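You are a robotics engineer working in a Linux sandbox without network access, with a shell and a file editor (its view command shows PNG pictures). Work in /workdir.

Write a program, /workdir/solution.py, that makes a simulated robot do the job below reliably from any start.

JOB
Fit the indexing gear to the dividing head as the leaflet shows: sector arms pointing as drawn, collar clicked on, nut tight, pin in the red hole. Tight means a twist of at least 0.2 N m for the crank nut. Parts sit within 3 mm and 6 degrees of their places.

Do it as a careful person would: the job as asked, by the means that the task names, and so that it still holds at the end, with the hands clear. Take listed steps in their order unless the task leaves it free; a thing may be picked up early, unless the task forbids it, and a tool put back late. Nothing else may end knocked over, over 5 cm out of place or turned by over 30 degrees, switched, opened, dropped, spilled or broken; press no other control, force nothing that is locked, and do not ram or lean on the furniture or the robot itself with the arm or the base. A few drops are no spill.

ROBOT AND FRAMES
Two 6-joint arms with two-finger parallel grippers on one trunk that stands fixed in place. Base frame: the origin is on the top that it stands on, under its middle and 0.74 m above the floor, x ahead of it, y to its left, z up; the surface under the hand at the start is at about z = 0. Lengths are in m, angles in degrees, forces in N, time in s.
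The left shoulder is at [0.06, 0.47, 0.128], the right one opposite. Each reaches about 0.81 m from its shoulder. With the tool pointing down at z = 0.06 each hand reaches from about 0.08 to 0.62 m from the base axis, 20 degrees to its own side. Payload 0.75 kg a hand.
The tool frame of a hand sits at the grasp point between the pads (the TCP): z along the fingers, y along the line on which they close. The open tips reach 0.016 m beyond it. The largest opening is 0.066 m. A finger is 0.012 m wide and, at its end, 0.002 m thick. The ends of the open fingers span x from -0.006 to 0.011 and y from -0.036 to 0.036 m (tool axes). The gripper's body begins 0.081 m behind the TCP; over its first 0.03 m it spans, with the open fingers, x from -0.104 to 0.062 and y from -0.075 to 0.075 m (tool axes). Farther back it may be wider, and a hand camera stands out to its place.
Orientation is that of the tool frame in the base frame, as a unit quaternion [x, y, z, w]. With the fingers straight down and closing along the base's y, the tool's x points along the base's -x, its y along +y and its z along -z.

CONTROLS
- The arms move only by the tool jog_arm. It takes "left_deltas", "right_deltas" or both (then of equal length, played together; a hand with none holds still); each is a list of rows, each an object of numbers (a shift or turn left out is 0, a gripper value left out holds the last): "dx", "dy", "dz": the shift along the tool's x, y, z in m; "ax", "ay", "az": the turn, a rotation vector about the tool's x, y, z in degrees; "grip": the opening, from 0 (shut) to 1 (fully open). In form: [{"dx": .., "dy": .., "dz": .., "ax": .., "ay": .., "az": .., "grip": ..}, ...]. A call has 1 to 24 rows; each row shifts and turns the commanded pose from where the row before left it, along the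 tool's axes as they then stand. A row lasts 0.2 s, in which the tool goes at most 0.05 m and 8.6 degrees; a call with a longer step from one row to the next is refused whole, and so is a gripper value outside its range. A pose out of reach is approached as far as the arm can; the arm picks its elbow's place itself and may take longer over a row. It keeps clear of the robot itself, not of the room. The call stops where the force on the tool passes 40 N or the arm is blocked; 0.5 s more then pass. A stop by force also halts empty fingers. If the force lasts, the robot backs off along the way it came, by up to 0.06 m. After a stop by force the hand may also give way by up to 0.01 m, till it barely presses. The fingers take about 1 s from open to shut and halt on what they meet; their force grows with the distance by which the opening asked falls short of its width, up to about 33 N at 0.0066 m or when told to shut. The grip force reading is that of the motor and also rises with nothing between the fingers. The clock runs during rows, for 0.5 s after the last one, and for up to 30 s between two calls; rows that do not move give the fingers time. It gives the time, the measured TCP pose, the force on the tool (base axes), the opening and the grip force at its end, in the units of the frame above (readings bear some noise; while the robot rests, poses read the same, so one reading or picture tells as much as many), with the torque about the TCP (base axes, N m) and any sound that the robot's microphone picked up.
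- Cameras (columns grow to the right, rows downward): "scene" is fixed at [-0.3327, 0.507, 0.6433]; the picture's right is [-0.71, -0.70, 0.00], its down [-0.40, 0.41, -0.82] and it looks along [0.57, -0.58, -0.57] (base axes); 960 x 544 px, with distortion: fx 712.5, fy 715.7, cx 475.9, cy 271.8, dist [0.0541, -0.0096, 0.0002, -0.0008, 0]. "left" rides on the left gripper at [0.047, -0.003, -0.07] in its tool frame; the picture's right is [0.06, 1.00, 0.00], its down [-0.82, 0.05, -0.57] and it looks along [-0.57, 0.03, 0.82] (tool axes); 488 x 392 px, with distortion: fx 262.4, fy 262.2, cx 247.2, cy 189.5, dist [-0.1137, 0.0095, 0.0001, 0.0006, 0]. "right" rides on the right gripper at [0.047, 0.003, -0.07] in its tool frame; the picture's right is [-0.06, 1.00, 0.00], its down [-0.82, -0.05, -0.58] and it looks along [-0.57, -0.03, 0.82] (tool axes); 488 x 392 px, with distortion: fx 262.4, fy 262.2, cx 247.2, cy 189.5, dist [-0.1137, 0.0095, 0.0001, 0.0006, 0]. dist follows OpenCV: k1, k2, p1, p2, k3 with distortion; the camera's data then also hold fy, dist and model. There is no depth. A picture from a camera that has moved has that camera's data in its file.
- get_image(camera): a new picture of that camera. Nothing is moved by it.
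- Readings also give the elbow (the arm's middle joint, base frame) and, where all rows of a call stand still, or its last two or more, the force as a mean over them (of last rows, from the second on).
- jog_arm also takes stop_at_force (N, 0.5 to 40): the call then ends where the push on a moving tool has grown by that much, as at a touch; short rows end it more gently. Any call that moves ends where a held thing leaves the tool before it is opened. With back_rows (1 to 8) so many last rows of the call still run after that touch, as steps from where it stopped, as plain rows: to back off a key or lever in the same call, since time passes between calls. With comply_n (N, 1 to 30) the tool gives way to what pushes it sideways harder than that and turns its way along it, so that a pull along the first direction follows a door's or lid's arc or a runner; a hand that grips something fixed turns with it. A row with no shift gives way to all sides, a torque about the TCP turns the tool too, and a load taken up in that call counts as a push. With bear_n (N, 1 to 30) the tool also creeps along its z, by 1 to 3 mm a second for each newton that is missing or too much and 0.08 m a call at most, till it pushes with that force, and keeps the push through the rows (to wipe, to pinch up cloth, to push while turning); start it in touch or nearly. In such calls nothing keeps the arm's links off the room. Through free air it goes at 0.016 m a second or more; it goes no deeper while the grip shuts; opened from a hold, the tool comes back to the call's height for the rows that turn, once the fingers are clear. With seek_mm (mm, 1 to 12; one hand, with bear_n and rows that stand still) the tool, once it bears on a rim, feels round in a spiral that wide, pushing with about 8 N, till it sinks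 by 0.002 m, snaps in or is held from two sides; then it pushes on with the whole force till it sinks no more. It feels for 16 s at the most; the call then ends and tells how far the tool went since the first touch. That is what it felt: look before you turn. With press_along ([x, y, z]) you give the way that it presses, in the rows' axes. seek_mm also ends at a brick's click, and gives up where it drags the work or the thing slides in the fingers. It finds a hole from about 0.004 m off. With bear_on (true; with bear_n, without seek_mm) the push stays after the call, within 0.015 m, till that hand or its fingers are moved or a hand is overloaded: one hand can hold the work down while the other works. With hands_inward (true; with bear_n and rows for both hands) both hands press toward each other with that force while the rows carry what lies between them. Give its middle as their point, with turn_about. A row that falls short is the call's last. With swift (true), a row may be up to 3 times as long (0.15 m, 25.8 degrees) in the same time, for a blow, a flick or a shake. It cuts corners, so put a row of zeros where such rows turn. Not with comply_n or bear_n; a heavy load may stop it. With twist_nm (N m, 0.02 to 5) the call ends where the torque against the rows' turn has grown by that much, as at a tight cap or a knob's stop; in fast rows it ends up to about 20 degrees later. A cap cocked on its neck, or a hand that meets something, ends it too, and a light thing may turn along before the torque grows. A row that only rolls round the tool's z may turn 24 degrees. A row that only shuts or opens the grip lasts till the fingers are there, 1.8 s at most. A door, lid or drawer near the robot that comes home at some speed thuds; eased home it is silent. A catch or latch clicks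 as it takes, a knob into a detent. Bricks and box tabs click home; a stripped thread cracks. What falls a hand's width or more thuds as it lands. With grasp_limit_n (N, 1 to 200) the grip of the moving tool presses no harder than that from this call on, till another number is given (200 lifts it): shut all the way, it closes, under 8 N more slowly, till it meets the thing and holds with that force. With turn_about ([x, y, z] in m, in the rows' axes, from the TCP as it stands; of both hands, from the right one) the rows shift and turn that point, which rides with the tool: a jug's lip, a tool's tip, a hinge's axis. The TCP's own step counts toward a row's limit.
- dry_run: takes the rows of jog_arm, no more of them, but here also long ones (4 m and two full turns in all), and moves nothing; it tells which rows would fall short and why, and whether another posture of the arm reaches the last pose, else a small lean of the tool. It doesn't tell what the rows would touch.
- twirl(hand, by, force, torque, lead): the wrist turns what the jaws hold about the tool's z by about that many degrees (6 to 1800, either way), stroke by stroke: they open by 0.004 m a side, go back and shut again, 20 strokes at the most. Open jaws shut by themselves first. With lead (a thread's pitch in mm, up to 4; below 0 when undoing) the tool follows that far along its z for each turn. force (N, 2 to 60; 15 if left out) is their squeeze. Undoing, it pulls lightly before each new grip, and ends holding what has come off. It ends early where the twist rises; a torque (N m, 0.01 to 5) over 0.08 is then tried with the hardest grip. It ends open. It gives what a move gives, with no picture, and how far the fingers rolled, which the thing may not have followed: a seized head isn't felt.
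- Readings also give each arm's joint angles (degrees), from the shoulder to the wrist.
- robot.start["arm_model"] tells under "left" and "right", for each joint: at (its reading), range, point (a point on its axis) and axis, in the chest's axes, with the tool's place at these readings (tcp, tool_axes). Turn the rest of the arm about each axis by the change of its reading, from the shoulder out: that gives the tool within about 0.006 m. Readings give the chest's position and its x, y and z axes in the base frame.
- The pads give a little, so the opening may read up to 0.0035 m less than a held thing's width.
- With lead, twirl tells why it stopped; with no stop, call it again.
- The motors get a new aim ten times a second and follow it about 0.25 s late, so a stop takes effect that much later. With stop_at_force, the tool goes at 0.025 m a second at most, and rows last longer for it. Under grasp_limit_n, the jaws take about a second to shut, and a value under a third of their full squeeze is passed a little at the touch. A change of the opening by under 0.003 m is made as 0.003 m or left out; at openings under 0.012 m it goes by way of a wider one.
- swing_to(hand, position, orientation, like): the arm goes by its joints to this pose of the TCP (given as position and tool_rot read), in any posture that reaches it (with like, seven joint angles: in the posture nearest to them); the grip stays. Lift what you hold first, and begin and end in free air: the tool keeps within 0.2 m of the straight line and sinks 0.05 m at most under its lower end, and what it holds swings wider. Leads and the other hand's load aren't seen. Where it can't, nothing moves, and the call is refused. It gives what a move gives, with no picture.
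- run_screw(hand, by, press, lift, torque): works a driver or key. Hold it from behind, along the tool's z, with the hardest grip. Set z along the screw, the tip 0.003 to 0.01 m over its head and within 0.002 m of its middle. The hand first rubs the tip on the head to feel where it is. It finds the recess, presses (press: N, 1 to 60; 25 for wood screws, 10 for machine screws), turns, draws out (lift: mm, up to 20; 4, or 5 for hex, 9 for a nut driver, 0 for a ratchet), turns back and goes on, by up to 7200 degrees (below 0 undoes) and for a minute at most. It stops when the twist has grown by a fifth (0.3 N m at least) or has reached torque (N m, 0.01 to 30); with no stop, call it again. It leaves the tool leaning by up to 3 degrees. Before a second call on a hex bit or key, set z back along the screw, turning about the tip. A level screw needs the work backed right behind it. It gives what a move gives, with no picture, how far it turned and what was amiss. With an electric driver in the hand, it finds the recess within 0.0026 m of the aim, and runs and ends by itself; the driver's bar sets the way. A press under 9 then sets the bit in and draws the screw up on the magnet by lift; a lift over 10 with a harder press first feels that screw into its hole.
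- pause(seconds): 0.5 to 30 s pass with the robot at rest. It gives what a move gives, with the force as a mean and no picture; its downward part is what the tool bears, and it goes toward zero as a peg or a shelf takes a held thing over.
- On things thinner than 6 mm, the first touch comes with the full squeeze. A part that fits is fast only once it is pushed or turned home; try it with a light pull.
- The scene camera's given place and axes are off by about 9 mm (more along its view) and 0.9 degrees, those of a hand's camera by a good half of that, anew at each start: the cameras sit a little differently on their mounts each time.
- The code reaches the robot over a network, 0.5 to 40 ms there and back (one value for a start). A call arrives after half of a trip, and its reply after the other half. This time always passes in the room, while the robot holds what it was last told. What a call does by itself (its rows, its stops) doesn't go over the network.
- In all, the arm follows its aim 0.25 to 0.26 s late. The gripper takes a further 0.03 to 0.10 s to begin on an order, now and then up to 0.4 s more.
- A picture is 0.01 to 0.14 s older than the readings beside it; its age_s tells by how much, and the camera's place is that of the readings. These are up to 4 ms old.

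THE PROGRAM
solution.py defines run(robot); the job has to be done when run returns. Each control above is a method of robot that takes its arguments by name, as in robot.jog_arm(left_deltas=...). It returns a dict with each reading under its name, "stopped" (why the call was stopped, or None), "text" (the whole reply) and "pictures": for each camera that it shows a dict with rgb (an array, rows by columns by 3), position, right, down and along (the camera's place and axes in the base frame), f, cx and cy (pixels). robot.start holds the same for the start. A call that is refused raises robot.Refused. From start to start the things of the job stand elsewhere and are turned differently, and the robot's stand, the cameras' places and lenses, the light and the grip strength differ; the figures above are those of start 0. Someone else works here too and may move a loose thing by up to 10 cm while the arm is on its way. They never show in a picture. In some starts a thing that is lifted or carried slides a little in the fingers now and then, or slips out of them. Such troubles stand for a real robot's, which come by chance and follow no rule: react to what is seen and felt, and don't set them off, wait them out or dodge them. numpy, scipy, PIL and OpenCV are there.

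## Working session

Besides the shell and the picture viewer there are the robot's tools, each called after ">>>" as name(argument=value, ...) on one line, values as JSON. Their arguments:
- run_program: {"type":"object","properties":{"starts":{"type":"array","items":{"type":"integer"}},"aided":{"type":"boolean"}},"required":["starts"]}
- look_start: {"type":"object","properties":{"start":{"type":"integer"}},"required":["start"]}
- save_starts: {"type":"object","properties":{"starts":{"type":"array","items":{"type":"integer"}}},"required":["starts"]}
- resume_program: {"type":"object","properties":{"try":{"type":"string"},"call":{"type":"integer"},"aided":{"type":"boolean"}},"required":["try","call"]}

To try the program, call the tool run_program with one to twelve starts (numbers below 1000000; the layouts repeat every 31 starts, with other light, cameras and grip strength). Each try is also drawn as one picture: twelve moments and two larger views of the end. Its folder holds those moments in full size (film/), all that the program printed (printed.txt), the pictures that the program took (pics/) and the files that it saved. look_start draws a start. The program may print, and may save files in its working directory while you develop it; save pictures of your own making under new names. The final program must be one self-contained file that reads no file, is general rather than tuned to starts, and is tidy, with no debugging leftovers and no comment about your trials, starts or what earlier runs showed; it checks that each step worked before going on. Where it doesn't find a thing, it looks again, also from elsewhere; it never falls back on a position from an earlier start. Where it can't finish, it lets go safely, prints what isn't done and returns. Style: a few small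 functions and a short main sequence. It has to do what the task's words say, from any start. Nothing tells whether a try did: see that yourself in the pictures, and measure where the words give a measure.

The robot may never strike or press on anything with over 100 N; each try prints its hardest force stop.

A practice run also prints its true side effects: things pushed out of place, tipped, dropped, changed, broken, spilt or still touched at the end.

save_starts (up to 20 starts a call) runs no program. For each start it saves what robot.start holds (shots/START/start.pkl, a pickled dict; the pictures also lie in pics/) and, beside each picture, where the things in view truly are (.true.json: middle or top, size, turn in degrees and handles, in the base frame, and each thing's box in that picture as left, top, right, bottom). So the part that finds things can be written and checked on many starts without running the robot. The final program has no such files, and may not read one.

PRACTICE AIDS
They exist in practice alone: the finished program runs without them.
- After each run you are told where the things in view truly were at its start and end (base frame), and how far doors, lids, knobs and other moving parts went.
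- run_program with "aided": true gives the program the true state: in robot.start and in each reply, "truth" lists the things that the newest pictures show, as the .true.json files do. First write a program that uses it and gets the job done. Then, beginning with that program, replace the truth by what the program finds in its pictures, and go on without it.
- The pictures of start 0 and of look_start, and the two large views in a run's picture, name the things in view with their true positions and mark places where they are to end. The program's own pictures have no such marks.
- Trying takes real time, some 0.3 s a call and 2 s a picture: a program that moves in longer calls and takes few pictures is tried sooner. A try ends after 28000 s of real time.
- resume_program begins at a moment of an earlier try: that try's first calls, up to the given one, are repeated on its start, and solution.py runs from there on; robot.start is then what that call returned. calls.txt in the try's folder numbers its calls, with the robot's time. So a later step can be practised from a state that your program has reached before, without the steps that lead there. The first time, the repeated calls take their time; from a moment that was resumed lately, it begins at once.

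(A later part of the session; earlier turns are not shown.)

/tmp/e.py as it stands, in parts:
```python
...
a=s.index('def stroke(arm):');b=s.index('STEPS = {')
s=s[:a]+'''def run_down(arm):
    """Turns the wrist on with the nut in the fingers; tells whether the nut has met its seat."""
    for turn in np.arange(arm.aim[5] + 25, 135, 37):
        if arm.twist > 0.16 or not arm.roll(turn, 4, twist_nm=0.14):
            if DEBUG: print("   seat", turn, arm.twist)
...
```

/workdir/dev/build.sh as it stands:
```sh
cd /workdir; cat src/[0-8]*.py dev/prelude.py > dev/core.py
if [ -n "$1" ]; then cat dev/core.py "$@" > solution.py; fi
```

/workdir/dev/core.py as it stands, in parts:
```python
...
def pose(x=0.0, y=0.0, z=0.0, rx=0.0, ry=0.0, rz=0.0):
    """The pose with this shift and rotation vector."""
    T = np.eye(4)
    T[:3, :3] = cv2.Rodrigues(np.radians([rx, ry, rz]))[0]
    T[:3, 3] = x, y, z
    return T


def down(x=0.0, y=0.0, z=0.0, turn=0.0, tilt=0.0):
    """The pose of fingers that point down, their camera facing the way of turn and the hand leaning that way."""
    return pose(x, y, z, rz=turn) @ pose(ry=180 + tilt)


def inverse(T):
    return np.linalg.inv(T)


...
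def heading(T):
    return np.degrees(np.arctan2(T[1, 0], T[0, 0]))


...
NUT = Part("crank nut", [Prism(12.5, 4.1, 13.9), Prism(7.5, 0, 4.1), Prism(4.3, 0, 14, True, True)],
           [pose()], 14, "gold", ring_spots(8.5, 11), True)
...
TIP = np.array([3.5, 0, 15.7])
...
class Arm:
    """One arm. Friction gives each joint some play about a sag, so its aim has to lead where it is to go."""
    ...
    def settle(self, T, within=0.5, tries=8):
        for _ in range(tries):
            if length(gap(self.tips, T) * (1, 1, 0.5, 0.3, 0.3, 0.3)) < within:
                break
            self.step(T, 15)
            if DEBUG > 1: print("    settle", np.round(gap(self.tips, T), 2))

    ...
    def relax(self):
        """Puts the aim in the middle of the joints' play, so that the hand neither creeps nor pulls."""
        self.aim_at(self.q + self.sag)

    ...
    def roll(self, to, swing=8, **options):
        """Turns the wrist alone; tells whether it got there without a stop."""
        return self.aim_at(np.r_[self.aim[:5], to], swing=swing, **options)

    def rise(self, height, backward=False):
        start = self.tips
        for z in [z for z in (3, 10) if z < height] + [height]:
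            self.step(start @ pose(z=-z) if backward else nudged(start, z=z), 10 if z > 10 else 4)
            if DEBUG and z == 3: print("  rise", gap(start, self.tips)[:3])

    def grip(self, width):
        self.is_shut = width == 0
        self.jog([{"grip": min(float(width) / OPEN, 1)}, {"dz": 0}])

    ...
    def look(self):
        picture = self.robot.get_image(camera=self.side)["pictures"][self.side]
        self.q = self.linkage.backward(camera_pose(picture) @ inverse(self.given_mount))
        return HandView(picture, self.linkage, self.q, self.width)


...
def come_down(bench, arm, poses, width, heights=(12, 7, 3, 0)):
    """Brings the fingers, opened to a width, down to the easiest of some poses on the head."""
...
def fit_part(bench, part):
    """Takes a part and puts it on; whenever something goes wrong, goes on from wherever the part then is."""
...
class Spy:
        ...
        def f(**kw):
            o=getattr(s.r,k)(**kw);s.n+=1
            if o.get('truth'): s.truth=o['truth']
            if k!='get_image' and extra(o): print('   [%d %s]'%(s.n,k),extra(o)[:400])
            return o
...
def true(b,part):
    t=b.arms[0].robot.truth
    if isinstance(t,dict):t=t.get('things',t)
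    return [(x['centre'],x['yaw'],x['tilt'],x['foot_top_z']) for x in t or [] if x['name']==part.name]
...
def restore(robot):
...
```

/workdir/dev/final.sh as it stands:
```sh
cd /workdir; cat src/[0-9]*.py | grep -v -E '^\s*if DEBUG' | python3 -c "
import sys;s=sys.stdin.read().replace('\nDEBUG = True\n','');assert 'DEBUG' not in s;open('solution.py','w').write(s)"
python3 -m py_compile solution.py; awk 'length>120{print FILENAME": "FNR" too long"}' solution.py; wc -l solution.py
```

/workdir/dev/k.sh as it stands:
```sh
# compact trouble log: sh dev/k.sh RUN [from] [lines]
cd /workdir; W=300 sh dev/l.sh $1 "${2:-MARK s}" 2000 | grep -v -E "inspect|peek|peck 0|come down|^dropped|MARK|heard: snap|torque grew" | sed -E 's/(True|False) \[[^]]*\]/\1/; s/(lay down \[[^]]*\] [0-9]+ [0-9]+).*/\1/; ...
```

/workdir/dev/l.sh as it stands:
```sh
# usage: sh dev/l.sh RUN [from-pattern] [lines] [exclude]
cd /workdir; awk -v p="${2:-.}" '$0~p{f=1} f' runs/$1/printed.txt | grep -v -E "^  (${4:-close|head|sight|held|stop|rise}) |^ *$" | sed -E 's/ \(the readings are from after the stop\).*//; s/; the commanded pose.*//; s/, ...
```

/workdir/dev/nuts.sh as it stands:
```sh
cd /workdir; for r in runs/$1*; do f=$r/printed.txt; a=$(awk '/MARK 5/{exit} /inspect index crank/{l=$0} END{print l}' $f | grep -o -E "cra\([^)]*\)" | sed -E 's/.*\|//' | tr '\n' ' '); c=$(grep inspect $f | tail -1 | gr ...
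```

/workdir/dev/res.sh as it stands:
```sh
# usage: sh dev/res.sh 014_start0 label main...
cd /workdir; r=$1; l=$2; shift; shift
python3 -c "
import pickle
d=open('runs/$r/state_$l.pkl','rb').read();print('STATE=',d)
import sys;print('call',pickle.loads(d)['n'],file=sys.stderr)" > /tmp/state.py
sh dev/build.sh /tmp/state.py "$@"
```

>>> run_program(starts=[95,98,99,101,102,103,106,108], aided=true)

```text
start 95: the program ran to its end; ended at 1380 s after 763 calls; force stops 0; side effects: none; picture: runs/056_start95/film.png
truly, at the start (base frame, m): index plate middle [0.232, 0.265, 0.027], turned -37.0 degrees; gold sector arm middle [0.234, -0.213, 0.022], turned -100.0 degrees; black sector arm middle [0.221, -0.291, 0.022], turned -100.0 degrees; index crank middle [0.312, -0.211, 0.004], turned 44.0 degrees; index pin middle [0.175, -0.124, 0.008], turned -12.0 degrees; spring collar middle [0.262, 0.158, 0.004], turned 105.0 degrees; crank nut middle [0.176, 0.118, 0.007], turned 48.0 degrees; leaflet middle [0.477, -0.011, 0.133], turned -96.0 degrees; disc rest middle [0.232, 0.265, 0.012], turned -72.0 degrees; arm rest middle [0.228, -0.248, 0.008], turned -100.0 degrees; pin block middle [0.11, -0.3, 0.015], turned -90.0 degrees
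truly, at the end (base frame, m): index plate middle [0.19, 0.01, 0.059], turned -90.0 degrees; gold sector arm middle [0.181, 0.0, 0.067], turned -134.0 degrees; black sector arm middle [0.18, 0.019, 0.071], turned 136.0 degrees; index crank middle [0.19, -0.008, 0.082], turned -90.0 degrees; index pin middle [0.19, -0.03, 0.083], turned 85.0 degrees; spring collar middle [0.19, 0.01, 0.074], turned 74.0 degrees; crank nut middle [0.19, 0.01, 0.093], turned -114.0 degrees; disc rest middle [0.232, 0.265, 0.012], turned -72.0 degrees; arm rest middle [0.23, -0.247, 0.008], turned -99.0 degrees; pin block middle [0.11, -0.3, 0.015], turned -90.0 degrees
                                                                                                                                                                                                                                                                                                                                                                                                                                                                                                                                                                                                                                                                                                                                                                                                                                                                                                                                                                                                                                                                                                                                                                                                                                                                                                                                                                                                                                                                                                                                                                                                                                                                                                                                                                                                          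                                                                                                                                                                                                                                                                                                                                                                                                                                                                                                                                                                                                                                                                                                                                                                                      
OK

start 98: the program ran to its end; ended at 1250 s after 668 calls; force stops 0; side effects: none; picture: runs/056_start98/film.png
truly, at the start (base frame, m): index plate middle [0.292, 0.233, 0.027], turned -68.0 degrees; gold sector arm middle [0.308, -0.167, 0.022], turned -123.0 degrees; black sector arm middle [0.264, -0.234, 0.022], turned -123.0 degrees; index crank middle [0.199, 0.139, 0.004], turned -108.0 degrees; index pin middle [0.001, -0.29, 0.008], turned 164.0 degrees; spring collar middle [0.052, 0.191, 0.004], turned -13.0 degrees; crank nut middle [0.136, 0.308, 0.007], turned 136.0 degrees; arm rest middle [0.288, -0.198, 0.008], turned -123.0 degrees; disc rest middle [0.292, 0.233, 0.012], turned -103.0 degrees; leaflet middle [0.471, -0.006, 0.133], turned -90.0 degrees; pin block middle [0.11, -0.3, 0.015], turned -90.0 degrees
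truly, at the end (base frame, m): index plate middle [0.19, 0.01, 0.059], turned -89.0 degrees; gold sector arm middle [0.18, 0.001, 0.067], turned -135.0 degrees; black sector arm middle [0.181, 0.02, 0.071], turned 135.0 degrees; index crank middle [0.19, -0.008, 0.082], turned -90.0 degrees; index pin middle [0.19, -0.03, 0.083], turned -31.0 degrees; spring collar middle [0.19, 0.01, 0.074], turned -12.0 degrees; crank nut middle [0.19, 0.01, 0.093], turned 69.0 degrees; disc rest middle [0.292, 0.233, 0.012], turned -103.0 degrees; pin block middle [0.11, -0.3, 0.015], turned -90.0 degrees; arm rest middle [0.29, -0.197, 0.008], turned -123.0 degrees
                                                                                                                                                                                                                                                                                                                                                                                                                                                                                                                                                                                                                                                                                                                                                                                                                                                                                                                                                                                                                                                                                                                                                                                                                                                                                                                                                                                                                                                                                                                                                                                                                                                                                                                                                                                                       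                                                                                                                                                                                                                                                                                                                                                                                                                                                                                                                                                                                                                                                                                                                                                                                         
OK

start 99: the program ran to its end; ended at 1267 s after 716 calls; force stops 0; side effects: none; picture: runs/056_start99/film.png
truly, at the start (base frame, m): index plate middle [0.275, 0.133, 0.027], turned -76.0 degrees; gold sector arm middle [0.197, -0.203, 0.022], turned -81.0 degrees; black sector arm middle [0.209, -0.282, 0.022], turned -81.0 degrees; index crank middle [0.091, -0.081, 0.004], turned 105.0 degrees; index pin middle [0.061, -0.167, 0.008], turned -38.0 degrees; spring collar middle [0.165, 0.215, 0.004], turned -91.0 degrees; crank nut middle [0.132, 0.272, 0.007], turned 67.0 degrees; disc rest middle [0.275, 0.133, 0.012], turned -111.0 degrees; leaflet middle [0.515, -0.021, 0.133], turned -92.0 degrees; arm rest middle [0.203, -0.239, 0.008], turned -81.0 degrees; pin block middle [0.11, -0.3, 0.015], turned -90.0 degrees
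truly, at the end (base frame, m): index plate middle [0.19, 0.01, 0.059], turned -90.0 degrees; gold sector arm middle [0.181, 0.0, 0.067], turned -134.0 degrees; black sector arm middle [0.18, 0.019, 0.071], turned 137.0 degrees; index crank middle [0.19, -0.008, 0.082], turned -90.0 degrees; index pin middle [0.19, -0.03, 0.083], turned -105.0 degrees; spring collar middle [0.19, 0.01, 0.074], turned -120.0 degrees; crank nut middle [0.19, 0.01, 0.093], turned 12.0 degrees; arm rest middle [0.204, -0.237, 0.008], turned -81.0 degrees; pin block middle [0.11, -0.3, 0.015], turned -90.0 degrees; disc rest middle [0.275, 0.133, 0.012], turned -111.0 degrees
                                                                                                                                                                                                                                                                                                                                                                                                                                                                                                                                                                                                                                                                                                                                                                                                                                                                                                                                                                                                                                                                                                                                                                                                                                                                                                                                                                                                                                                                                                                                                                                                                                                                                                                                                                                                      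                                                                                                                                                                                                                                                                                                                                                                                                                                                                                                                                                                                                                                                                                                                                                                                          
OK

start 101: the program ran to its end; ended at 1298 s after 745 calls; force stops 0; side effects: none; picture: runs/056_start101/film.png
truly, at the start (base frame, m): index plate middle [0.235, 0.274, 0.027], turned -75.0 degrees; gold sector arm middle [0.256, -0.215, 0.022], turned -123.0 degrees; black sector arm middle [0.213, -0.283, 0.022], turned -123.0 degrees; index crank middle [0.225, 0.144, 0.004], turned -42.0 degrees; index pin middle [0.028, -0.201, 0.008], turned -125.0 degrees; spring collar middle [0.292, -0.031, 0.004], turned -92.0 degrees; crank nut middle [0.036, 0.21, 0.007], turned 127.0 degrees; leaflet middle [0.499, 0.084, 0.133], turned -94.0 degrees; disc rest middle [0.235, 0.274, 0.012], turned -110.0 degrees; arm rest middle [0.237, -0.246, 0.008], turned -123.0 degrees; pin block middle [0.11, -0.3, 0.015], turned -90.0 degrees
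truly, at the end (base frame, m): index plate middle [0.19, 0.01, 0.059], turned -91.0 degrees; gold sector arm middle [0.18, 0.001, 0.067], turned -136.0 degrees; black sector arm middle [0.18, 0.02, 0.071], turned 134.0 degrees; index crank middle [0.19, -0.008, 0.082], turned -92.0 degrees; index pin middle [0.189, -0.03, 0.083], turned -103.0 degrees; spring collar middle [0.19, 0.01, 0.074], turned -120.0 degrees; crank nut middle [0.19, 0.01, 0.093], turned 134.0 degrees; disc rest middle [0.235, 0.274, 0.012], turned -110.0 degrees; arm rest middle [0.239, -0.245, 0.008], turned -122.0 degrees; pin block middle [0.11, -0.3, 0.015], turned -90.0 degrees; leaflet middle [0.499, 0.084, 0.133], turned -94.0 degrees
                                                                                                                                                                                                                                                                                                                                                                                                                                                                                                                                                                                                                                                                                                                                                                                                                                                                                                                                                                                                                                                                                                                                                                                                                                                                                                                                                                                                                                                                                                                                                                                                                                                                                                                                       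                                                                                                                                                                                                                                                                                                                                                                                                                                                                                                                                                                                                                                                                                                                                                                                                                                                         
OK

start 102: the program ran to its end; ended at 1541 s after 829 calls; force stops 0; side effects: none; picture: runs/056_start102/film.png
truly, at the start (base frame, m): index plate middle [0.212, 0.176, 0.027], turned -24.0 degrees; gold sector arm middle [0.322, -0.207, 0.022], turned -115.0 degrees; black sector arm middle [0.288, -0.28, 0.022], turned -115.0 degrees; index crank middle [0.118, -0.178, 0.004], turned 20.0 degrees; index pin middle [0.083, -0.106, 0.008], turned 101.0 degrees; spring collar middle [0.118, 0.187, 0.004], turned 87.0 degrees; crank nut middle [0.057, 0.09, 0.007], turned 48.0 degrees; leaflet middle [0.406, 0.098, 0.133], turned -90.0 degrees; arm rest middle [0.306, -0.24, 0.008], turned -115.0 degrees; disc rest middle [0.212, 0.176, 0.012], turned -59.0 degrees; pin block middle [0.11, -0.3, 0.015], turned -90.0 degrees
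truly, at the end (base frame, m): index plate middle [0.19, 0.01, 0.059], turned -89.0 degrees; gold sector arm middle [0.181, 0.0, 0.067], turned -135.0 degrees; black sector arm middle [0.18, 0.02, 0.071], turned 136.0 degrees; index crank middle [0.19, -0.008, 0.082], turned -89.0 degrees; index pin middle [0.191, -0.03, 0.083], turned -88.0 degrees; spring collar middle [0.19, 0.01, 0.074], turned 77.0 degrees; crank nut middle [0.19, 0.01, 0.093], turned -78.0 degrees; arm rest middle [0.304, -0.241, 0.008], turned -116.0 degrees; pin block middle [0.11, -0.3, 0.015], turned -90.0 degrees; disc rest middle [0.213, 0.176, 0.012], turned -59.0 degrees; leaflet middle [0.406, 0.098, 0.133], turned -90.0 degrees
                                                                                                                                                                                                                                                                                                                                                                                                                                                                                                                                                                                                                                                                                                                                                                                                                                                                                                                                                                                                                                                                                                                                                                                                                                                                                                                                                                                                                                                                                                                                                                                                                                                                                                                                            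                                                                                                                                                                                                                                                                                                                                                                                                                                                                                                                                                                                                                                                                                                                                                                                                                                                    
OK

start 103: the program ran to its end; ended at 1247 s after 700 calls; force stops 0; side effects: none; picture: runs/056_start103/film.png
truly, at the start (base frame, m): index plate middle [0.206, 0.253, 0.027], turned -62.0 degrees; gold sector arm middle [0.273, -0.217, 0.022], turned -70.0 degrees; black sector arm middle [0.301, -0.292, 0.022], turned -70.0 degrees; index crank middle [0.125, -0.148, 0.004], turned -99.0 degrees; index pin middle [0.18, -0.235, 0.008], turned 5.0 degrees; spring collar middle [0.291, 0.143, 0.004], turned 20.0 degrees; crank nut middle [0.276, -0.009, 0.007], turned 51.0 degrees; arm rest middle [0.285, -0.251, 0.008], turned -70.0 degrees; leaflet middle [0.503, -0.093, 0.133], turned -92.0 degrees; disc rest middle [0.206, 0.253, 0.012], turned -97.0 degrees; pin block middle [0.11, -0.3, 0.015], turned -90.0 degrees
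truly, at the end (base frame, m): index plate middle [0.19, 0.01, 0.059], turned -90.0 degrees; gold sector arm middle [0.18, 0.0, 0.067], turned -134.0 degrees; black sector arm middle [0.181, 0.02, 0.071], turned 135.0 degrees; index crank middle [0.19, -0.008, 0.082], turned -90.0 degrees; index pin middle [0.19, -0.03, 0.083], turned -105.0 degrees; spring collar middle [0.19, 0.01, 0.074], turned -26.0 degrees; crank nut middle [0.19, 0.01, 0.093], turned -17.0 degrees; arm rest middle [0.288, -0.245, 0.008], turned -69.0 degrees; disc rest middle [0.206, 0.253, 0.012], turned -97.0 degrees; pin block middle [0.11, -0.3, 0.015], turned -90.0 degrees; leaflet middle [0.503, -0.093, 0.133], turned -92.0 degrees
                                                                                                                                                                                                                                                                                                                                                                                                                                                                                                                                                                                                                                                                                                                                                                                                                                                                                                                                                                                                                                                                                                                                                                                                                                                                                                                                                                                                                                                                                                                                                                                                                                                                                                                                           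                                                                                                                                                                                                                                                                                                                                                                                                                                                                                                                                                                                                                                                                                                                                                                                                                                                     
OK

start 106: the program ran to its end; ended at 1290 s after 702 calls; force stops 0; side effects: none; picture: runs/056_start106/film.png
truly, at the start (base frame, m): index plate middle [0.293, 0.197, 0.027], turned -50.0 degrees; gold sector arm middle [0.345, -0.172, 0.022], turned -88.0 degrees; black sector arm middle [0.348, -0.252, 0.022], turned -88.0 degrees; index crank middle [0.29, 0.095, 0.004], turned 160.0 degrees; index pin middle [0.037, -0.121, 0.008], turned 107.0 degrees; spring collar middle [0.098, -0.054, 0.004], turned -89.0 degrees; crank nut middle [0.179, 0.164, 0.007], turned -133.0 degrees; disc rest middle [0.293, 0.197, 0.012], turned -85.0 degrees; leaflet middle [0.491, -0.027, 0.133], turned -89.0 degrees; arm rest middle [0.346, -0.209, 0.008], turned -88.0 degrees; pin block middle [0.11, -0.3, 0.015], turned -90.0 degrees
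truly, at the end (base frame, m): index plate middle [0.19, 0.01, 0.059], turned -90.0 degrees; gold sector arm middle [0.181, 0.0, 0.067], turned -135.0 degrees; black sector arm middle [0.18, 0.02, 0.071], turned 136.0 degrees; index crank middle [0.19, -0.008, 0.082], turned -91.0 degrees; index pin middle [0.19, -0.03, 0.083], turned -105.0 degrees; spring collar middle [0.19, 0.01, 0.074], turned -57.0 degrees; crank nut middle [0.19, 0.01, 0.093], turned -156.0 degrees; arm rest middle [0.349, -0.205, 0.008], turned -87.0 degrees; disc rest middle [0.293, 0.197, 0.012], turned -85.0 degrees; pin block middle [0.11, -0.3, 0.015], turned -90.0 degrees; leaflet middle [0.491, -0.027, 0.133], turned -89.0 degrees
                                                                                                                                                                                                                                                                                                                                                                                                                                                                                                                                                                                                                                                                                                                                                                                                                                                                                                                                                                                                                                                                                                                                                                                                                                                                                                                                                                                                                                                                                                                                                                                                                                                                                                                                          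                                                                                                                                                                                                                                                                                                                                                                                                                                                                                                                                                                                                                                                                                                                                                                                                                                                      
OK

start 108: the program ran to its end; ended at 1558 s after 875 calls; force stops 0; side effects: none; picture: runs/056_start108/film.png
truly, at the start (base frame, m): index plate middle [0.313, 0.132, 0.027], turned -68.0 degrees; gold sector arm middle [0.187, -0.139, 0.022], turned -126.0 degrees; black sector arm middle [0.14, -0.204, 0.022], turned -126.0 degrees; index crank middle [0.37, -0.043, 0.004], turned -23.0 degrees; index pin middle [0.322, -0.163, 0.008], turned 147.0 degrees; spring collar middle [0.12, 0.141, 0.004], turned 61.0 degrees; crank nut middle [-0.001, 0.249, 0.007], turned -93.0 degrees; disc rest middle [0.313, 0.132, 0.012], turned -103.0 degrees; leaflet middle [0.524, 0.049, 0.133], turned -88.0 degrees; arm rest middle [0.165, -0.168, 0.008], turned -126.0 degrees; pin block middle [0.11, -0.3, 0.015], turned -90.0 degrees
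truly, at the end (base frame, m): index plate middle [0.19, 0.01, 0.059], turned -91.0 degrees; gold sector arm middle [0.181, 0.0, 0.067], turned -134.0 degrees; black sector arm middle [0.18, 0.02, 0.071], turned 135.0 degrees; index crank middle [0.19, -0.008, 0.082], turned -91.0 degrees; index pin middle [0.189, -0.03, 0.083], turned 134.0 degrees; spring collar middle [0.19, 0.01, 0.074], turned 51.0 degrees; crank nut middle [0.19, 0.01, 0.093], turned -133.0 degrees; pin block middle [0.11, -0.3, 0.015], turned -90.0 degrees; disc rest middle [0.313, 0.132, 0.012], turned -103.0 degrees; arm rest middle [0.168, -0.166, 0.008], turned -127.0 degrees
                                                                                                                                                                                                                                                                                                                                                                                                                                                                                                                                                                                                                                                                                                                                                                                                                                                                                                                                                                                                                                                                                                                                                                                                                                                                                                                                                                                                                                                                                                                                                                                                                                                                                                                                                                                                      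                                                                                                                                                                                                                                                                                                                                                                                                                                                                                                                                                                                                                                                                                                                                                                                          
OK
```

```bash
cd /workdir && sh dev/final.sh; sh dev/nuts.sh 056; for r in runs/056*; do echo == $r; W=150 sh dev/k.sh ${r#runs/} "MARK s" 80 | grep -v -E "twist|seat|True"; done
```

```text
1454 solution.py
056_start101 -88,1) | pla(-91,0) cra(-92,0) nut(134,0)  pin inspections 1
-01[-88,131] 09[-88,-129] 08[-88,-30] -01[-88,68] 02[-88,167] 0.11[-88,-93] 04[-88,5] 05[-88,103] 06[-89,-157] 0.26[-89,142] 0.2[-90,141] 0.19[-90,141] 0.19[-90,140] 0.24[-90,140] 0.22[-91,139] 0.24[-91,138] 0.22[-91,138] 0.23[-91,137] 0.25[-92,137] 0.11[-92,136] 0.29[-92,135] 0.25[-92,135] 0.24[-92,135] 0.28[-93,134] 
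056_start102 -89,2) | pla(-89,0) cra(-89,0) nut(-78,0)  pin inspections 2
09[-89,-64] 0.1[-89,37] 07[-89,137] 07[-89,-125] 04[-89,-25] 07[-89,74] 09[-89,173] 05[-89,-88] 08[-89,11] 0.34[-89,-76] 0.34[-89,-77] 0.3[-90,-77] 0.28[-90,-78] 0.27[-90,-78] 
056_start103 -88,1) | pla(-90,0) cra(-90,0) nut(-17,0)  pin inspections 1
04[-88,-6] 03[-88,94] 07[-88,-168] 06[-88,-69] 0.14[-88,31] 0.12[-88,133] 08[-88,-127] 06[-88,-28] 05[-88,72] 0.39[-89,-14] 0.38[-90,-14] 0.37[-90,-15] 0.31[-90,-16] 0.3[-90,-17] 
056_start106 -88,1) | pla(-90,0) cra(-91,0) nut(-156,0)  pin inspections 1
0[-88,-143] 03[-88,-44] 06[-88,55] 03[-88,153] 08[-88,-107] 02[-88,-7] 08[-88,92] 04[-88,-170] 06[-88,-67] 0.24[-89,-149] 0.48[-90,-153] 0.36[-90,-154] 0.37[-90,-155] 0.45[-90,-156] 0.34[-91,-156] 
056_start108 -87,2) | pla(-91,0) cra(-91,0) nut(-133,0)  pin inspections 1
-01[-87,-77] 08[-87,22] 0.13[-87,122] 0[-87,-139] 03[-87,-39] 02[-87,61] 06[-87,162] 09[-87,-99] 02[-87,0] 0.26[-88,-124] 0.25[-88,-124] 0.13[-88,-125] 0.18[-89,-126] 0.26[-89,-127] 0.22[-89,-127] 0.14[-89,-127] 0.18[-90,-128] 0.16[-90,-128] 0.11[-90,-129] 0.24[-90,-130] 0.22[-90,-130] 0.19[-90,-130] 0.24[-91,-131] 0.26[-91,-131] 0.4[-91,-131] 0.18[-91,-132] 0.26[-91,-132] 0.22[-91,-132] 0.25[-91,-132] 0.26[-91,-132] 0.23[-91,-133] 0.3[-91,-133] 
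056_start95 -88,1) | pla(-90,0) cra(-90,0) nut(-114,0)  pin inspections 1
0[-88,-61] 01[-88,41] 08[-88,141] 04[-88,-121] 03[-88,-23] 07[-88,77] 05[-88,176] 09[-88,-85] 0.11[-88,14] 0.24[-88,-109] 0.21[-89,-110] 0.19[-89,-111] 0.28[-89,-111] 0.27[-90,-112] 0.25[-90,-113] 0.29[-90,-113] 0.29[-90,-114] 
056_start98 -88,1) | pla(-89,0) cra(-90,0) nut(69,0)  pin inspections 1
06[-88,64] 04[-88,162] 07[-88,-98] 0.11[-88,0] 08[-88,99] 06[-88,-163] 0.1[-88,-64] 0.1[-88,35] 09[-88,137] 0.27[-89,73] 0.24[-89,72] 0.35[-89,71] 0.28[-90,70] 0.32[-90,70] 0.29[-90,69] 
056_start99 -88,1) | pla(-90,0) cra(-90,0) nut(12,0)  pin inspections 1
05[-88,46] 01[-88,144] 02[-88,-43] 08[-88,-155] 02[-88,-52] 0.1[-88,48] 08[-88,146] 0.1[-88,-114] 0.1[-88,-14] 0.1[-88,88] 0.29[-88,15] 0.32[-88,14] 0.33[-89,13] 0.27[-89,13] 0.28[-89,12] 
== runs/056_start101
 peck 1 21 [-0.5 0.2 20. ]
 peck 2 21 [-1. -0.7 19.5]
 peck 3 21 [-0.8 0.5 19.7]
 peck 4 21 [-0.4 0.3 20.2]
 peck 5 21 [ 1.5 -0. 20.8]
 peck 6 21 [-0.7 -0. 19.6]
 peck 7 21 [-0.8 -1.1 18.3]
OK
== runs/056_start102
 [165 jog_arm] stopped in row 5 (right hand): the held thing left the tool
the black slipped out of the fingers
 found black [18,19] ([291,-294,11],-108,148) [([0.29,-0.307,0.013],-108,31)
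 found black [20,21] ([291,-293,13],-109,148) [([0.29,-0.307,0.013],-108,31)
take black right False 38 11.3
 lay down [ 375.5 -331.2 18.8] 84 46
 found black [25,26] ([361,-344,-0],-77,0) [([0.366,-0.358,0.006],-78,0)
 found black [27,28] ([361,-344,-0],-77,0) [([0.366,-0.358,0.006],-78,0)
 [695 jog_arm] stopped in row 7 (right hand): the held thing left the tool
the pin slipped out of the fingers
 found pin [80,81] ([144,-138,8],-172,90) [([0.133,-0.14,0.008],97,90)
 found pin [82,83] ([145,-138,8],-173,90) [([0.133,-0.14,0.008],97,90)
 peck 1 21 [-1. -0.1 15.4]
 peck 1 4.5 [ 0.4 -0.3 0.9]
OK
== runs/056_start103
take pin right False 0 24.2
 lay down [ 200. -120. 7.5] 90 0
 found pin [64,65] ([201,-123,8],15,90) [([0.213,-0.12,0.008],-76,90)
 found pin [66,67] ([202,-123,8],15,90) [([0.213,-0.12,0.008],-76,90)
OK
== runs/056_start106
the collar is not where it was
 found collar [29,30] ([103,-118,1],-2,0) [([0.11,-0.117,0.004],-88,0)
 found collar [31,32] ([103,-118,0],-1,0) [([0.11,-0.117,0.004],-88,0)
 peck 1 4.5 [ 0.6 -0.1 1.7]
OK
== runs/056_start108
take pin right False 0 65.3
 lay down [ 260. -180. 7.5] 90 0
OK
== runs/056_start95
 [348 jog_arm] heard: thud | stopped in row 7 (left hand): the held thing left the tool
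the nut slipped out of the fingers
 found nut [49,50] ([292,35,-0],0,0) [([0.286,0.036,0.007],25,0)
 found nut [51,52] ([292,35,-0],-1,0) [([0.286,0.036,0.007],25,0)
take pin right False 0 16.6
 lay down [ 110. -120. 7.5] 90 0
 [672 jog_arm] stopped in row 6 (right hand): the held thing left the tool
the pin slipped out of the fingers
 found pin [74,75] ([92,-97,8],31,90) [([0.1,-0.089,0.008],121,90)
 found pin [76,77] ([92,-97,8],-149,90) [([0.1,-0.089,0.008],121,90)
OK
== runs/056_start98
the pin is not where it was
 found pin [62,63] ([43,-216,8],72,90) [([0.041,-0.229,0.008],163,90)
 found pin [64,65] ([43,-216,8],-108,90) [([0.041,-0.229,0.008],163,90)
OK
== runs/056_start99
 [345 jog_arm] stopped in row 6 (left hand): the held thing left the tool
the nut slipped out of the fingers
 found nut [49,50] ([135,274,0],0,0) [([0.134,0.273,0.007],71,0)
 found nut [51,52] ([135,275,1],-1,0) [([0.134,0.273,0.007],71,0)
 peck 1 4.5 [0.3 0.1 2.8]
OK
```

```bash
cd /workdir; cp -r src src_056; cat > dev/nutexp2.py <<'E'
def yaws(b,a):
    a.look();return true(b,NUT)[0][1]
def trial(b,a,name,z=89.5,w=42,dx=0,dy=0,roll=-8,pause=0,relax=0,by=15,swing=1,rx=0,regrip=0,back=0):
    c=lambda:b.head @ down(0, 0, z, heading(inverse(b.head) @ a.tips) + 180) @ pose(TIP[0]+dx,dy,rx=rx)
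    a.grip(w);a.settle(c(),3,2);a.roll(roll);a.settle(c(),0.9,4);a.relax();T0=a.tips;a.grip(0)
    if relax: a.relax()
    if regrip: a.grip(30);a.relax();a.grip(0)
    if pause: a.robot.pause(seconds=pause)
    T=a.tips;f0=LAST[0]
    a.roll(a.aim[5]+by,swing);f=LAST[0]
    print(f'EXP {name:8} tw {a.twist:.2f} off',np.round((inverse(c())@T0)[:3,3],1),'shut',np.round((inverse(T0)@T)[:3,3],1),'walk',np.round((inverse(T)@a.tips)[:3,3],1),'w',round(1000*f0[a.side+'_gripper_width'],1),round(a.width,1),'F',f0[a.side+'_finger_force'],f[a.side+'_finger_force'],np.round(T[:3,:3].T@f0[a.side+'_wrist_force']))
LAST=[None];_ti=Arm.take_in
def ti(s,r): LAST[0]=r;_ti(s,r)
Arm.take_in=ti
def run(robot):
    global TWIST
    b,more=restore(Spy(robot));end='OK'
    try:
        TWIST=0.17;fit_part(b,NUT);a=b.busy
        goal=come_down(b,a,[down(0,0,89.5,t)@pose(TIP[0]) for t in (0,180)],40,(24,16,8,3,0))
        for k in range(3):
            for name,kw in dict(std={},pause=dict(pause=1),w32=dict(w=32),relax=dict(relax=1),regrip=dict(regrip=1),xp=dict(dx=2.5),xm=dict(dx=-2.5),yp=dict(dy=1.5),ym=dict(dy=-1.5),z93=dict(z=93),z87=dict(z=87.5),rxp=dict(rx=2),rxm=dict(rx=-2),short=dict(by=8),fast=dict(swing=8),r90=dict(roll=82)).items():
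                trial(b,a,name,**kw)
            print('EXP yaw',yaws(b,a))
        a.grip(40);a.rise(45)
    except Exception as t:
        import traceback;print(traceback.format_exc());end+=repr(t)
    print(' '*3000);print(end)
E
sh dev/res.sh 056_start108 5 dev/nutexp2.py
```

```text
call 388
```

>>> resume_program(try="056_start108", call=388, aided=true)

```text
start 108: the program ran to its end; ended at 1693 s after 591 calls; force stops 0; side effects: none; picture: runs/057_start108/film.png
truly, at the start (base frame, m): index plate middle [0.313, 0.132, 0.027], turned -68.0 degrees; gold sector arm middle [0.187, -0.139, 0.022], turned -126.0 degrees; black sector arm middle [0.14, -0.204, 0.022], turned -126.0 degrees; index crank middle [0.37, -0.043, 0.004], turned -23.0 degrees; index pin middle [0.322, -0.163, 0.008], turned 147.0 degrees; spring collar middle [0.12, 0.141, 0.004], turned 61.0 degrees; crank nut middle [-0.001, 0.249, 0.007], turned -93.0 degrees; disc rest middle [0.313, 0.132, 0.012], turned -103.0 degrees; leaflet middle [0.524, 0.049, 0.133], turned -88.0 degrees; arm rest middle [0.165, -0.168, 0.008], turned -126.0 degrees; pin block middle [0.11, -0.3, 0.015], turned -90.0 degrees
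truly, at the end (base frame, m): index plate middle [0.19, 0.01, 0.059], turned -91.0 degrees; gold sector arm middle [0.181, 0.0, 0.067], turned -135.0 degrees; black sector arm middle [0.181, 0.02, 0.071], turned 135.0 degrees; index crank middle [0.189, -0.008, 0.082], turned -93.0 degrees; index pin middle [0.322, -0.163, 0.008], turned 147.0 degrees; spring collar middle [0.19, 0.01, 0.074], turned 51.0 degrees; crank nut middle [0.19, 0.01, 0.093], turned -113.0 degrees; disc rest middle [0.313, 0.132, 0.012], turned -103.0 degrees; arm rest middle [0.168, -0.166, 0.008], turned -127.0 degrees; pin block middle [0.11, -0.3, 0.015], turned -90.0 degrees; leaflet middle [0.524, 0.049, 0.133], turned -88.0 degrees
                                                                                                                                                                                                                                                                                                                                                                                                                                                                                                                                                                                                                                                                                                                                                                                                                                                                                                                                                                                                                                                                                                                                                                                                                                                                                                                                                                                                                                                                                                                                                                                                                                                                                                                                       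                                                                                                                                                                                                                                                                                                                                                                                                                                                                                                                                                                                                                                                                                                                                                                                                                                                         
OK
```

```bash
cd /workdir && sh dev/final.sh; r=$(ls -d runs/057*); grep -E "EXP|heard|40 N" $r/printed.txt | sed -E 's/ +/ /g; s/EXP //; s/\[ /[/g; s/\. /  /g; s/ +/ /g' | sort -s -k1,1
```

```text
1454 solution.py
fast tw 0.43 off [-0.1 -1.2 -0.6] shut [-0 0.1 0 ] walk [1.2 1.2 0 ] w 24.6 24.8 F 33.2 33.0 [-9 -2 -1.]
fast tw 0.25 off [1 -0.7 -0.8] shut [-0.1 -0.5 0 ] walk [0.5 1.1 -0.1] w 24.6 24.6 F 33.1 33.0 [-7 -3 -1.]
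fast tw 0.29 off [-0 -0.2 -0.4] shut [-0.1 -0.6 0.1] walk [0.3 0.8 -0 ] w 24.6 24.6 F 33.3 32.7 [-7 -1 -1.]
pause tw 0.33 off [0.6 -1 0.6] shut [-0.1 -0.2 -0 ] walk [2.5 1.7 0 ] w 24.6 24.6 F 32.4 33.4 [-1 0 0.]
pause tw 0.32 off [-0.8 -0.7 -0.8] shut [0 0.3 0 ] walk [-0.1 0.5 -0 ] w 24.6 24.8 F 33.0 33.1 [3 2 -1.]
pause tw 0.34 off [-0.2 -0.2 0.1] shut [0.2 -0.5 -0 ] walk [0.4 0.8 -0 ] w 24.6 24.6 F 33.2 33.3 [10 1 -1.]
r90 tw 0.29 off [0 -0.9 -0.7] shut [0 -0.3 0 ] walk [1 1.1 0 ] w 24.6 24.6 F 33.7 32.6 [-0 5 0.]
r90 tw 0.27 off [0.3 -0.8 -0.3] shut [-0 -0.6 -0 ] walk [0.4 0.9 0 ] w 24.6 24.6 F 32.8 33.0 [1 -3 -0.]
r90 tw 0.20 off [0.4 -0.6 -0.7] shut [-0.1 -0.6 -0 ] walk [-0.2 0.8 0 ] w 24.6 24.3 F 32.6 32.8 [-2 6 -2.]
regrip tw 0.25 off [-0.6 0.4 -0.1] shut [-0.8 -1 -0.1] walk [0.3 0.5 -0.2] w 24.6 24.8 F 32.8 32.9 [0 0 -1.]
regrip tw 0.33 off [0.2 -1.6 -0 ] shut [0.2 0.5 0 ] walk [0.6 1.1 -0.2] w 24.6 24.6 F 33.4 32.9 [3 1 0.]
regrip tw 0.24 off [0.5 -1.2 0.1] shut [0 0.2 -0 ] walk [-0.1 0.9 -0 ] w 24.6 24.6 F 32.6 33.1 [3 1 0.]
relax tw 0.44 off [0.3 -0.1 -0.2] shut [0 -1 0.3] walk [2 1.4 -0 ] w 24.6 24.8 F 33.2 33.0 [7 1 -0.]
relax tw 0.31 off [0.1 -1 -0.1] shut [0.1 0.2 0 ] walk [1.1 1 0.1] w 24.6 24.6 F 33.0 33.0 [10 1 0.]
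relax tw 0.35 off [-0.2 0 0.1] shut [0.2 -0.8 -0 ] walk [0.4 0.9 0.1] w 24.6 24.6 F 32.9 32.7 [3 0 -0.]
rxm tw 0.43 off [-0.2 -0.8 -0.7] shut [-0 0.3 0 ] walk [1.2 0.7 -0 ] w 24.6 24.8 F 33.7 33.5 [2 1 1.]
rxm tw 0.25 off [0.4 -1.5 -0.5] shut [-0.2 0.8 0 ] walk [-0.2 0.7 -0 ] w 24.6 24.6 F 33.4 33.3 [8 2 0.]
rxm tw 0.29 off [-0.2 -1.4 0.7] shut [-0.5 0.9 -0.1] walk [0 0.6 0.1] w 24.6 24.6 F 33.2 32.7 [2 2 -1.]
rxp tw 0.49 off [-0.4 -0.5 1.1] shut [-0 -0.4 0 ] walk [2 0.9 -0.1] w 24.6 24.8 F 33.0 33.4 [2 1 -0.]
rxp tw 0.34 off [0.2 -0.7 1.7] shut [-0 -0.3 -0 ] walk [0.4 0.8 -0 ] w 24.6 24.8 F 33.1 33.1 [-9 -2 -0.]
rxp tw 0.29 off [0.4 -0.5 -0.7] shut [-0 -0.7 0.1] walk [0.4 0.9 -0.1] w 24.6 24.6 F 33.1 33.1 [-15 -4 -2.]
short tw 0.28 off [0.4 -1.6 -0.8] shut [-0.1 0.9 0.1] walk [-0 0.4 -0 ] w 24.6 24.6 F 33.2 33.1 [-8 -1 -0.]
short tw 0.27 off [-0.7 0.5 -0.9] shut [0.1 -0.9 0 ] walk [-0.8 0.4 0.2] w 24.6 24.6 F 33.1 33.3 [3 -1 -0.]
short tw 0.32 off [-0.8 -0.1 -0.4] shut [-0 -0.2 0 ] walk [0.5 0.2 -0 ] w 24.6 24.6 F 33.4 32.9 [5 1 0.]
std tw 0.28 off [0.3 -0.7 0.5] shut [0.1 -0.2 0 ] walk [-1 0.5 0.1] w 24.6 24.8 F 33.2 33.2 [3 1 0.]
std tw 0.45 off [-0.4 -0.9 -0.8] shut [0.1 0.3 -0 ] walk [1.2 0.7 -0.2] w 24.6 24.6 F 32.7 32.7 [10 2 1.]
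std tw 0.20 off [-0.8 -0.9 -0 ] shut [-0.1 0.2 -0 ] walk [-0.4 0.5 -0 ] w 24.6 24.6 F 32.7 33.1 [-1 0 0.]
w32 tw 0.23 off [-0.1 -0.8 0 ] shut [-0 0.1 -0 ] walk [-0.1 0.7 0.1] w 24.6 24.8 F 32.6 32.9 [0 -0 1.]
w32 tw 0.31 off [0.1 -1 -0.3] shut [-0 0 0.] walk [0.9 1 0.3] w 24.6 24.6 F 33.3 33.3 [2 0 0.]
w32 tw 0.36 off [-0 -0.3 0.1] shut [0.2 -0.6 -0 ] walk [0.3 0.9 -0 ] w 24.6 24.6 F 33.4 33.0 [2 -0 0.]
xm tw 0.33 off [0.5 0.1 -0.7] shut [0.1 -0.5 -0.1] walk [-0 0.4 -0 ] w 24.6 24.8 F 33.3 33.1 [8 1 0.]
xm tw 0.33 off [0.4 -0.1 0.1] shut [0.1 -0.2 0.1] walk [0.5 0.4 -0.1] w 24.6 24.8 F 33.4 33.0 [-3 -0 0.]
xm tw 0.24 off [0.2 -0.6 -2 ] shut [-0 0.3 -0 ] walk [-0 0.1 -0 ] w 24.6 24.6 F 33.0 33.0 [8 2 -0.]
xp tw 0.37 off [-0.6 -1.2 -0.3] shut [0 -0.3 0 ] walk [0.7 1.5 -0.2] w 24.6 24.6 F 33.0 33.3 [-8 -2 0.]
xp tw 0.29 off [0.8 -1.5 0.2] shut [0 -0.1 0 ] walk [-1.2 1.2 -0.1] w 24.6 24.6 F 33.1 33.0 [-1 0 -1.]
xp tw 0.39 off [-0.1 -1.5 1.8] shut [0.4 0 -0 ] walk [1.1 1.7 -0.1] w 24.6 24.6 F 33.1 33.6 [2 1 0.]
yaw -108.0
yaw -111.0
yaw -113.0
ym tw 0.23 off [-0.7 -1.4 -0.2] shut [-0.2 2.1 -0.1] walk [0.2 0.6 -0 ] w 24.6 24.8 F 32.8 33.2 [-8 -1 -0.]
ym tw 0.38 off [-0.3 -1.5 -1.4] shut [-0.6 2.2 0.1] walk [1.2 0.9 -0.1] w 24.6 24.6 F 33.1 33.1 [-7 -0 -1.]
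ym tw 0.21 off [-0.2 -1.2 0 ] shut [0.1 2 0.1] walk [-0.1 0.8 -0.1] w 24.6 24.6 F 33.2 33.1 [9 2 -0.]
yp tw 0.35 off [0.4 0.5 1.3] shut [-0.4 -2.9 0.2] walk [-0.1 0.6 -0 ] w 24.6 24.8 F 32.9 33.3 [-8 -2 -0.]
yp tw 0.34 off [0.1 -0.6 0.8] shut [0.2 -1.8 -0.4] walk [0.7 0.9 0.3] w 24.6 24.6 F 32.4 33.0 [-2 0 1.]
yp tw 0.22 off [1.8 -1.1 -0.1] shut [0.2 -1.7 -0.2] walk [-0.2 1.2 0 ] w 24.6 24.6 F 32.9 32.9 [-2 -1 -1.]
z87 tw 0.44 off [0.5 -0.9 0.1] shut [0 0.1 0.1] walk [1.2 0.9 0 ] w 24.3 24.8 F 33.2 33.0 [11 2 2.]
z87 tw 0.35 off [-0.2 -0.8 0.1] shut [0.3 -0.2 0 ] walk [0.3 1.2 -0 ] w 24.6 24.6 F 32.4 33.2 [9 3 0.]
z87 tw 0.26 off [-0.2 -0.5 -0.2] shut [-0 -0.2 0 ] walk [0.3 0.8 0.1] w 24.6 24.6 F 32.3 33.3 [2 0 0.]
z93 tw 0.33 off [-0.5 -0.6 -1.3] shut [-0.1 -0.4 0 ] walk [2.5 1.3 -0.1] w 24.3 24.8 F 33.4 33.4 [-8 -2 -0.]
z93 tw 0.25 off [0.6 -0.3 0.2] shut [-0.2 -0.7 0.1] walk [0.6 0.9 -0.1] w 24.6 24.6 F 32.7 32.6 [-3 0 -1.]
z93 tw 0.30 off [-0.2 -0.8 1 ] shut [0.4 -0.2 -0 ] walk [0.2 0.8 0 ] w 24.6 24.6 F 33.2 32.9 [4 0 -1.]
```

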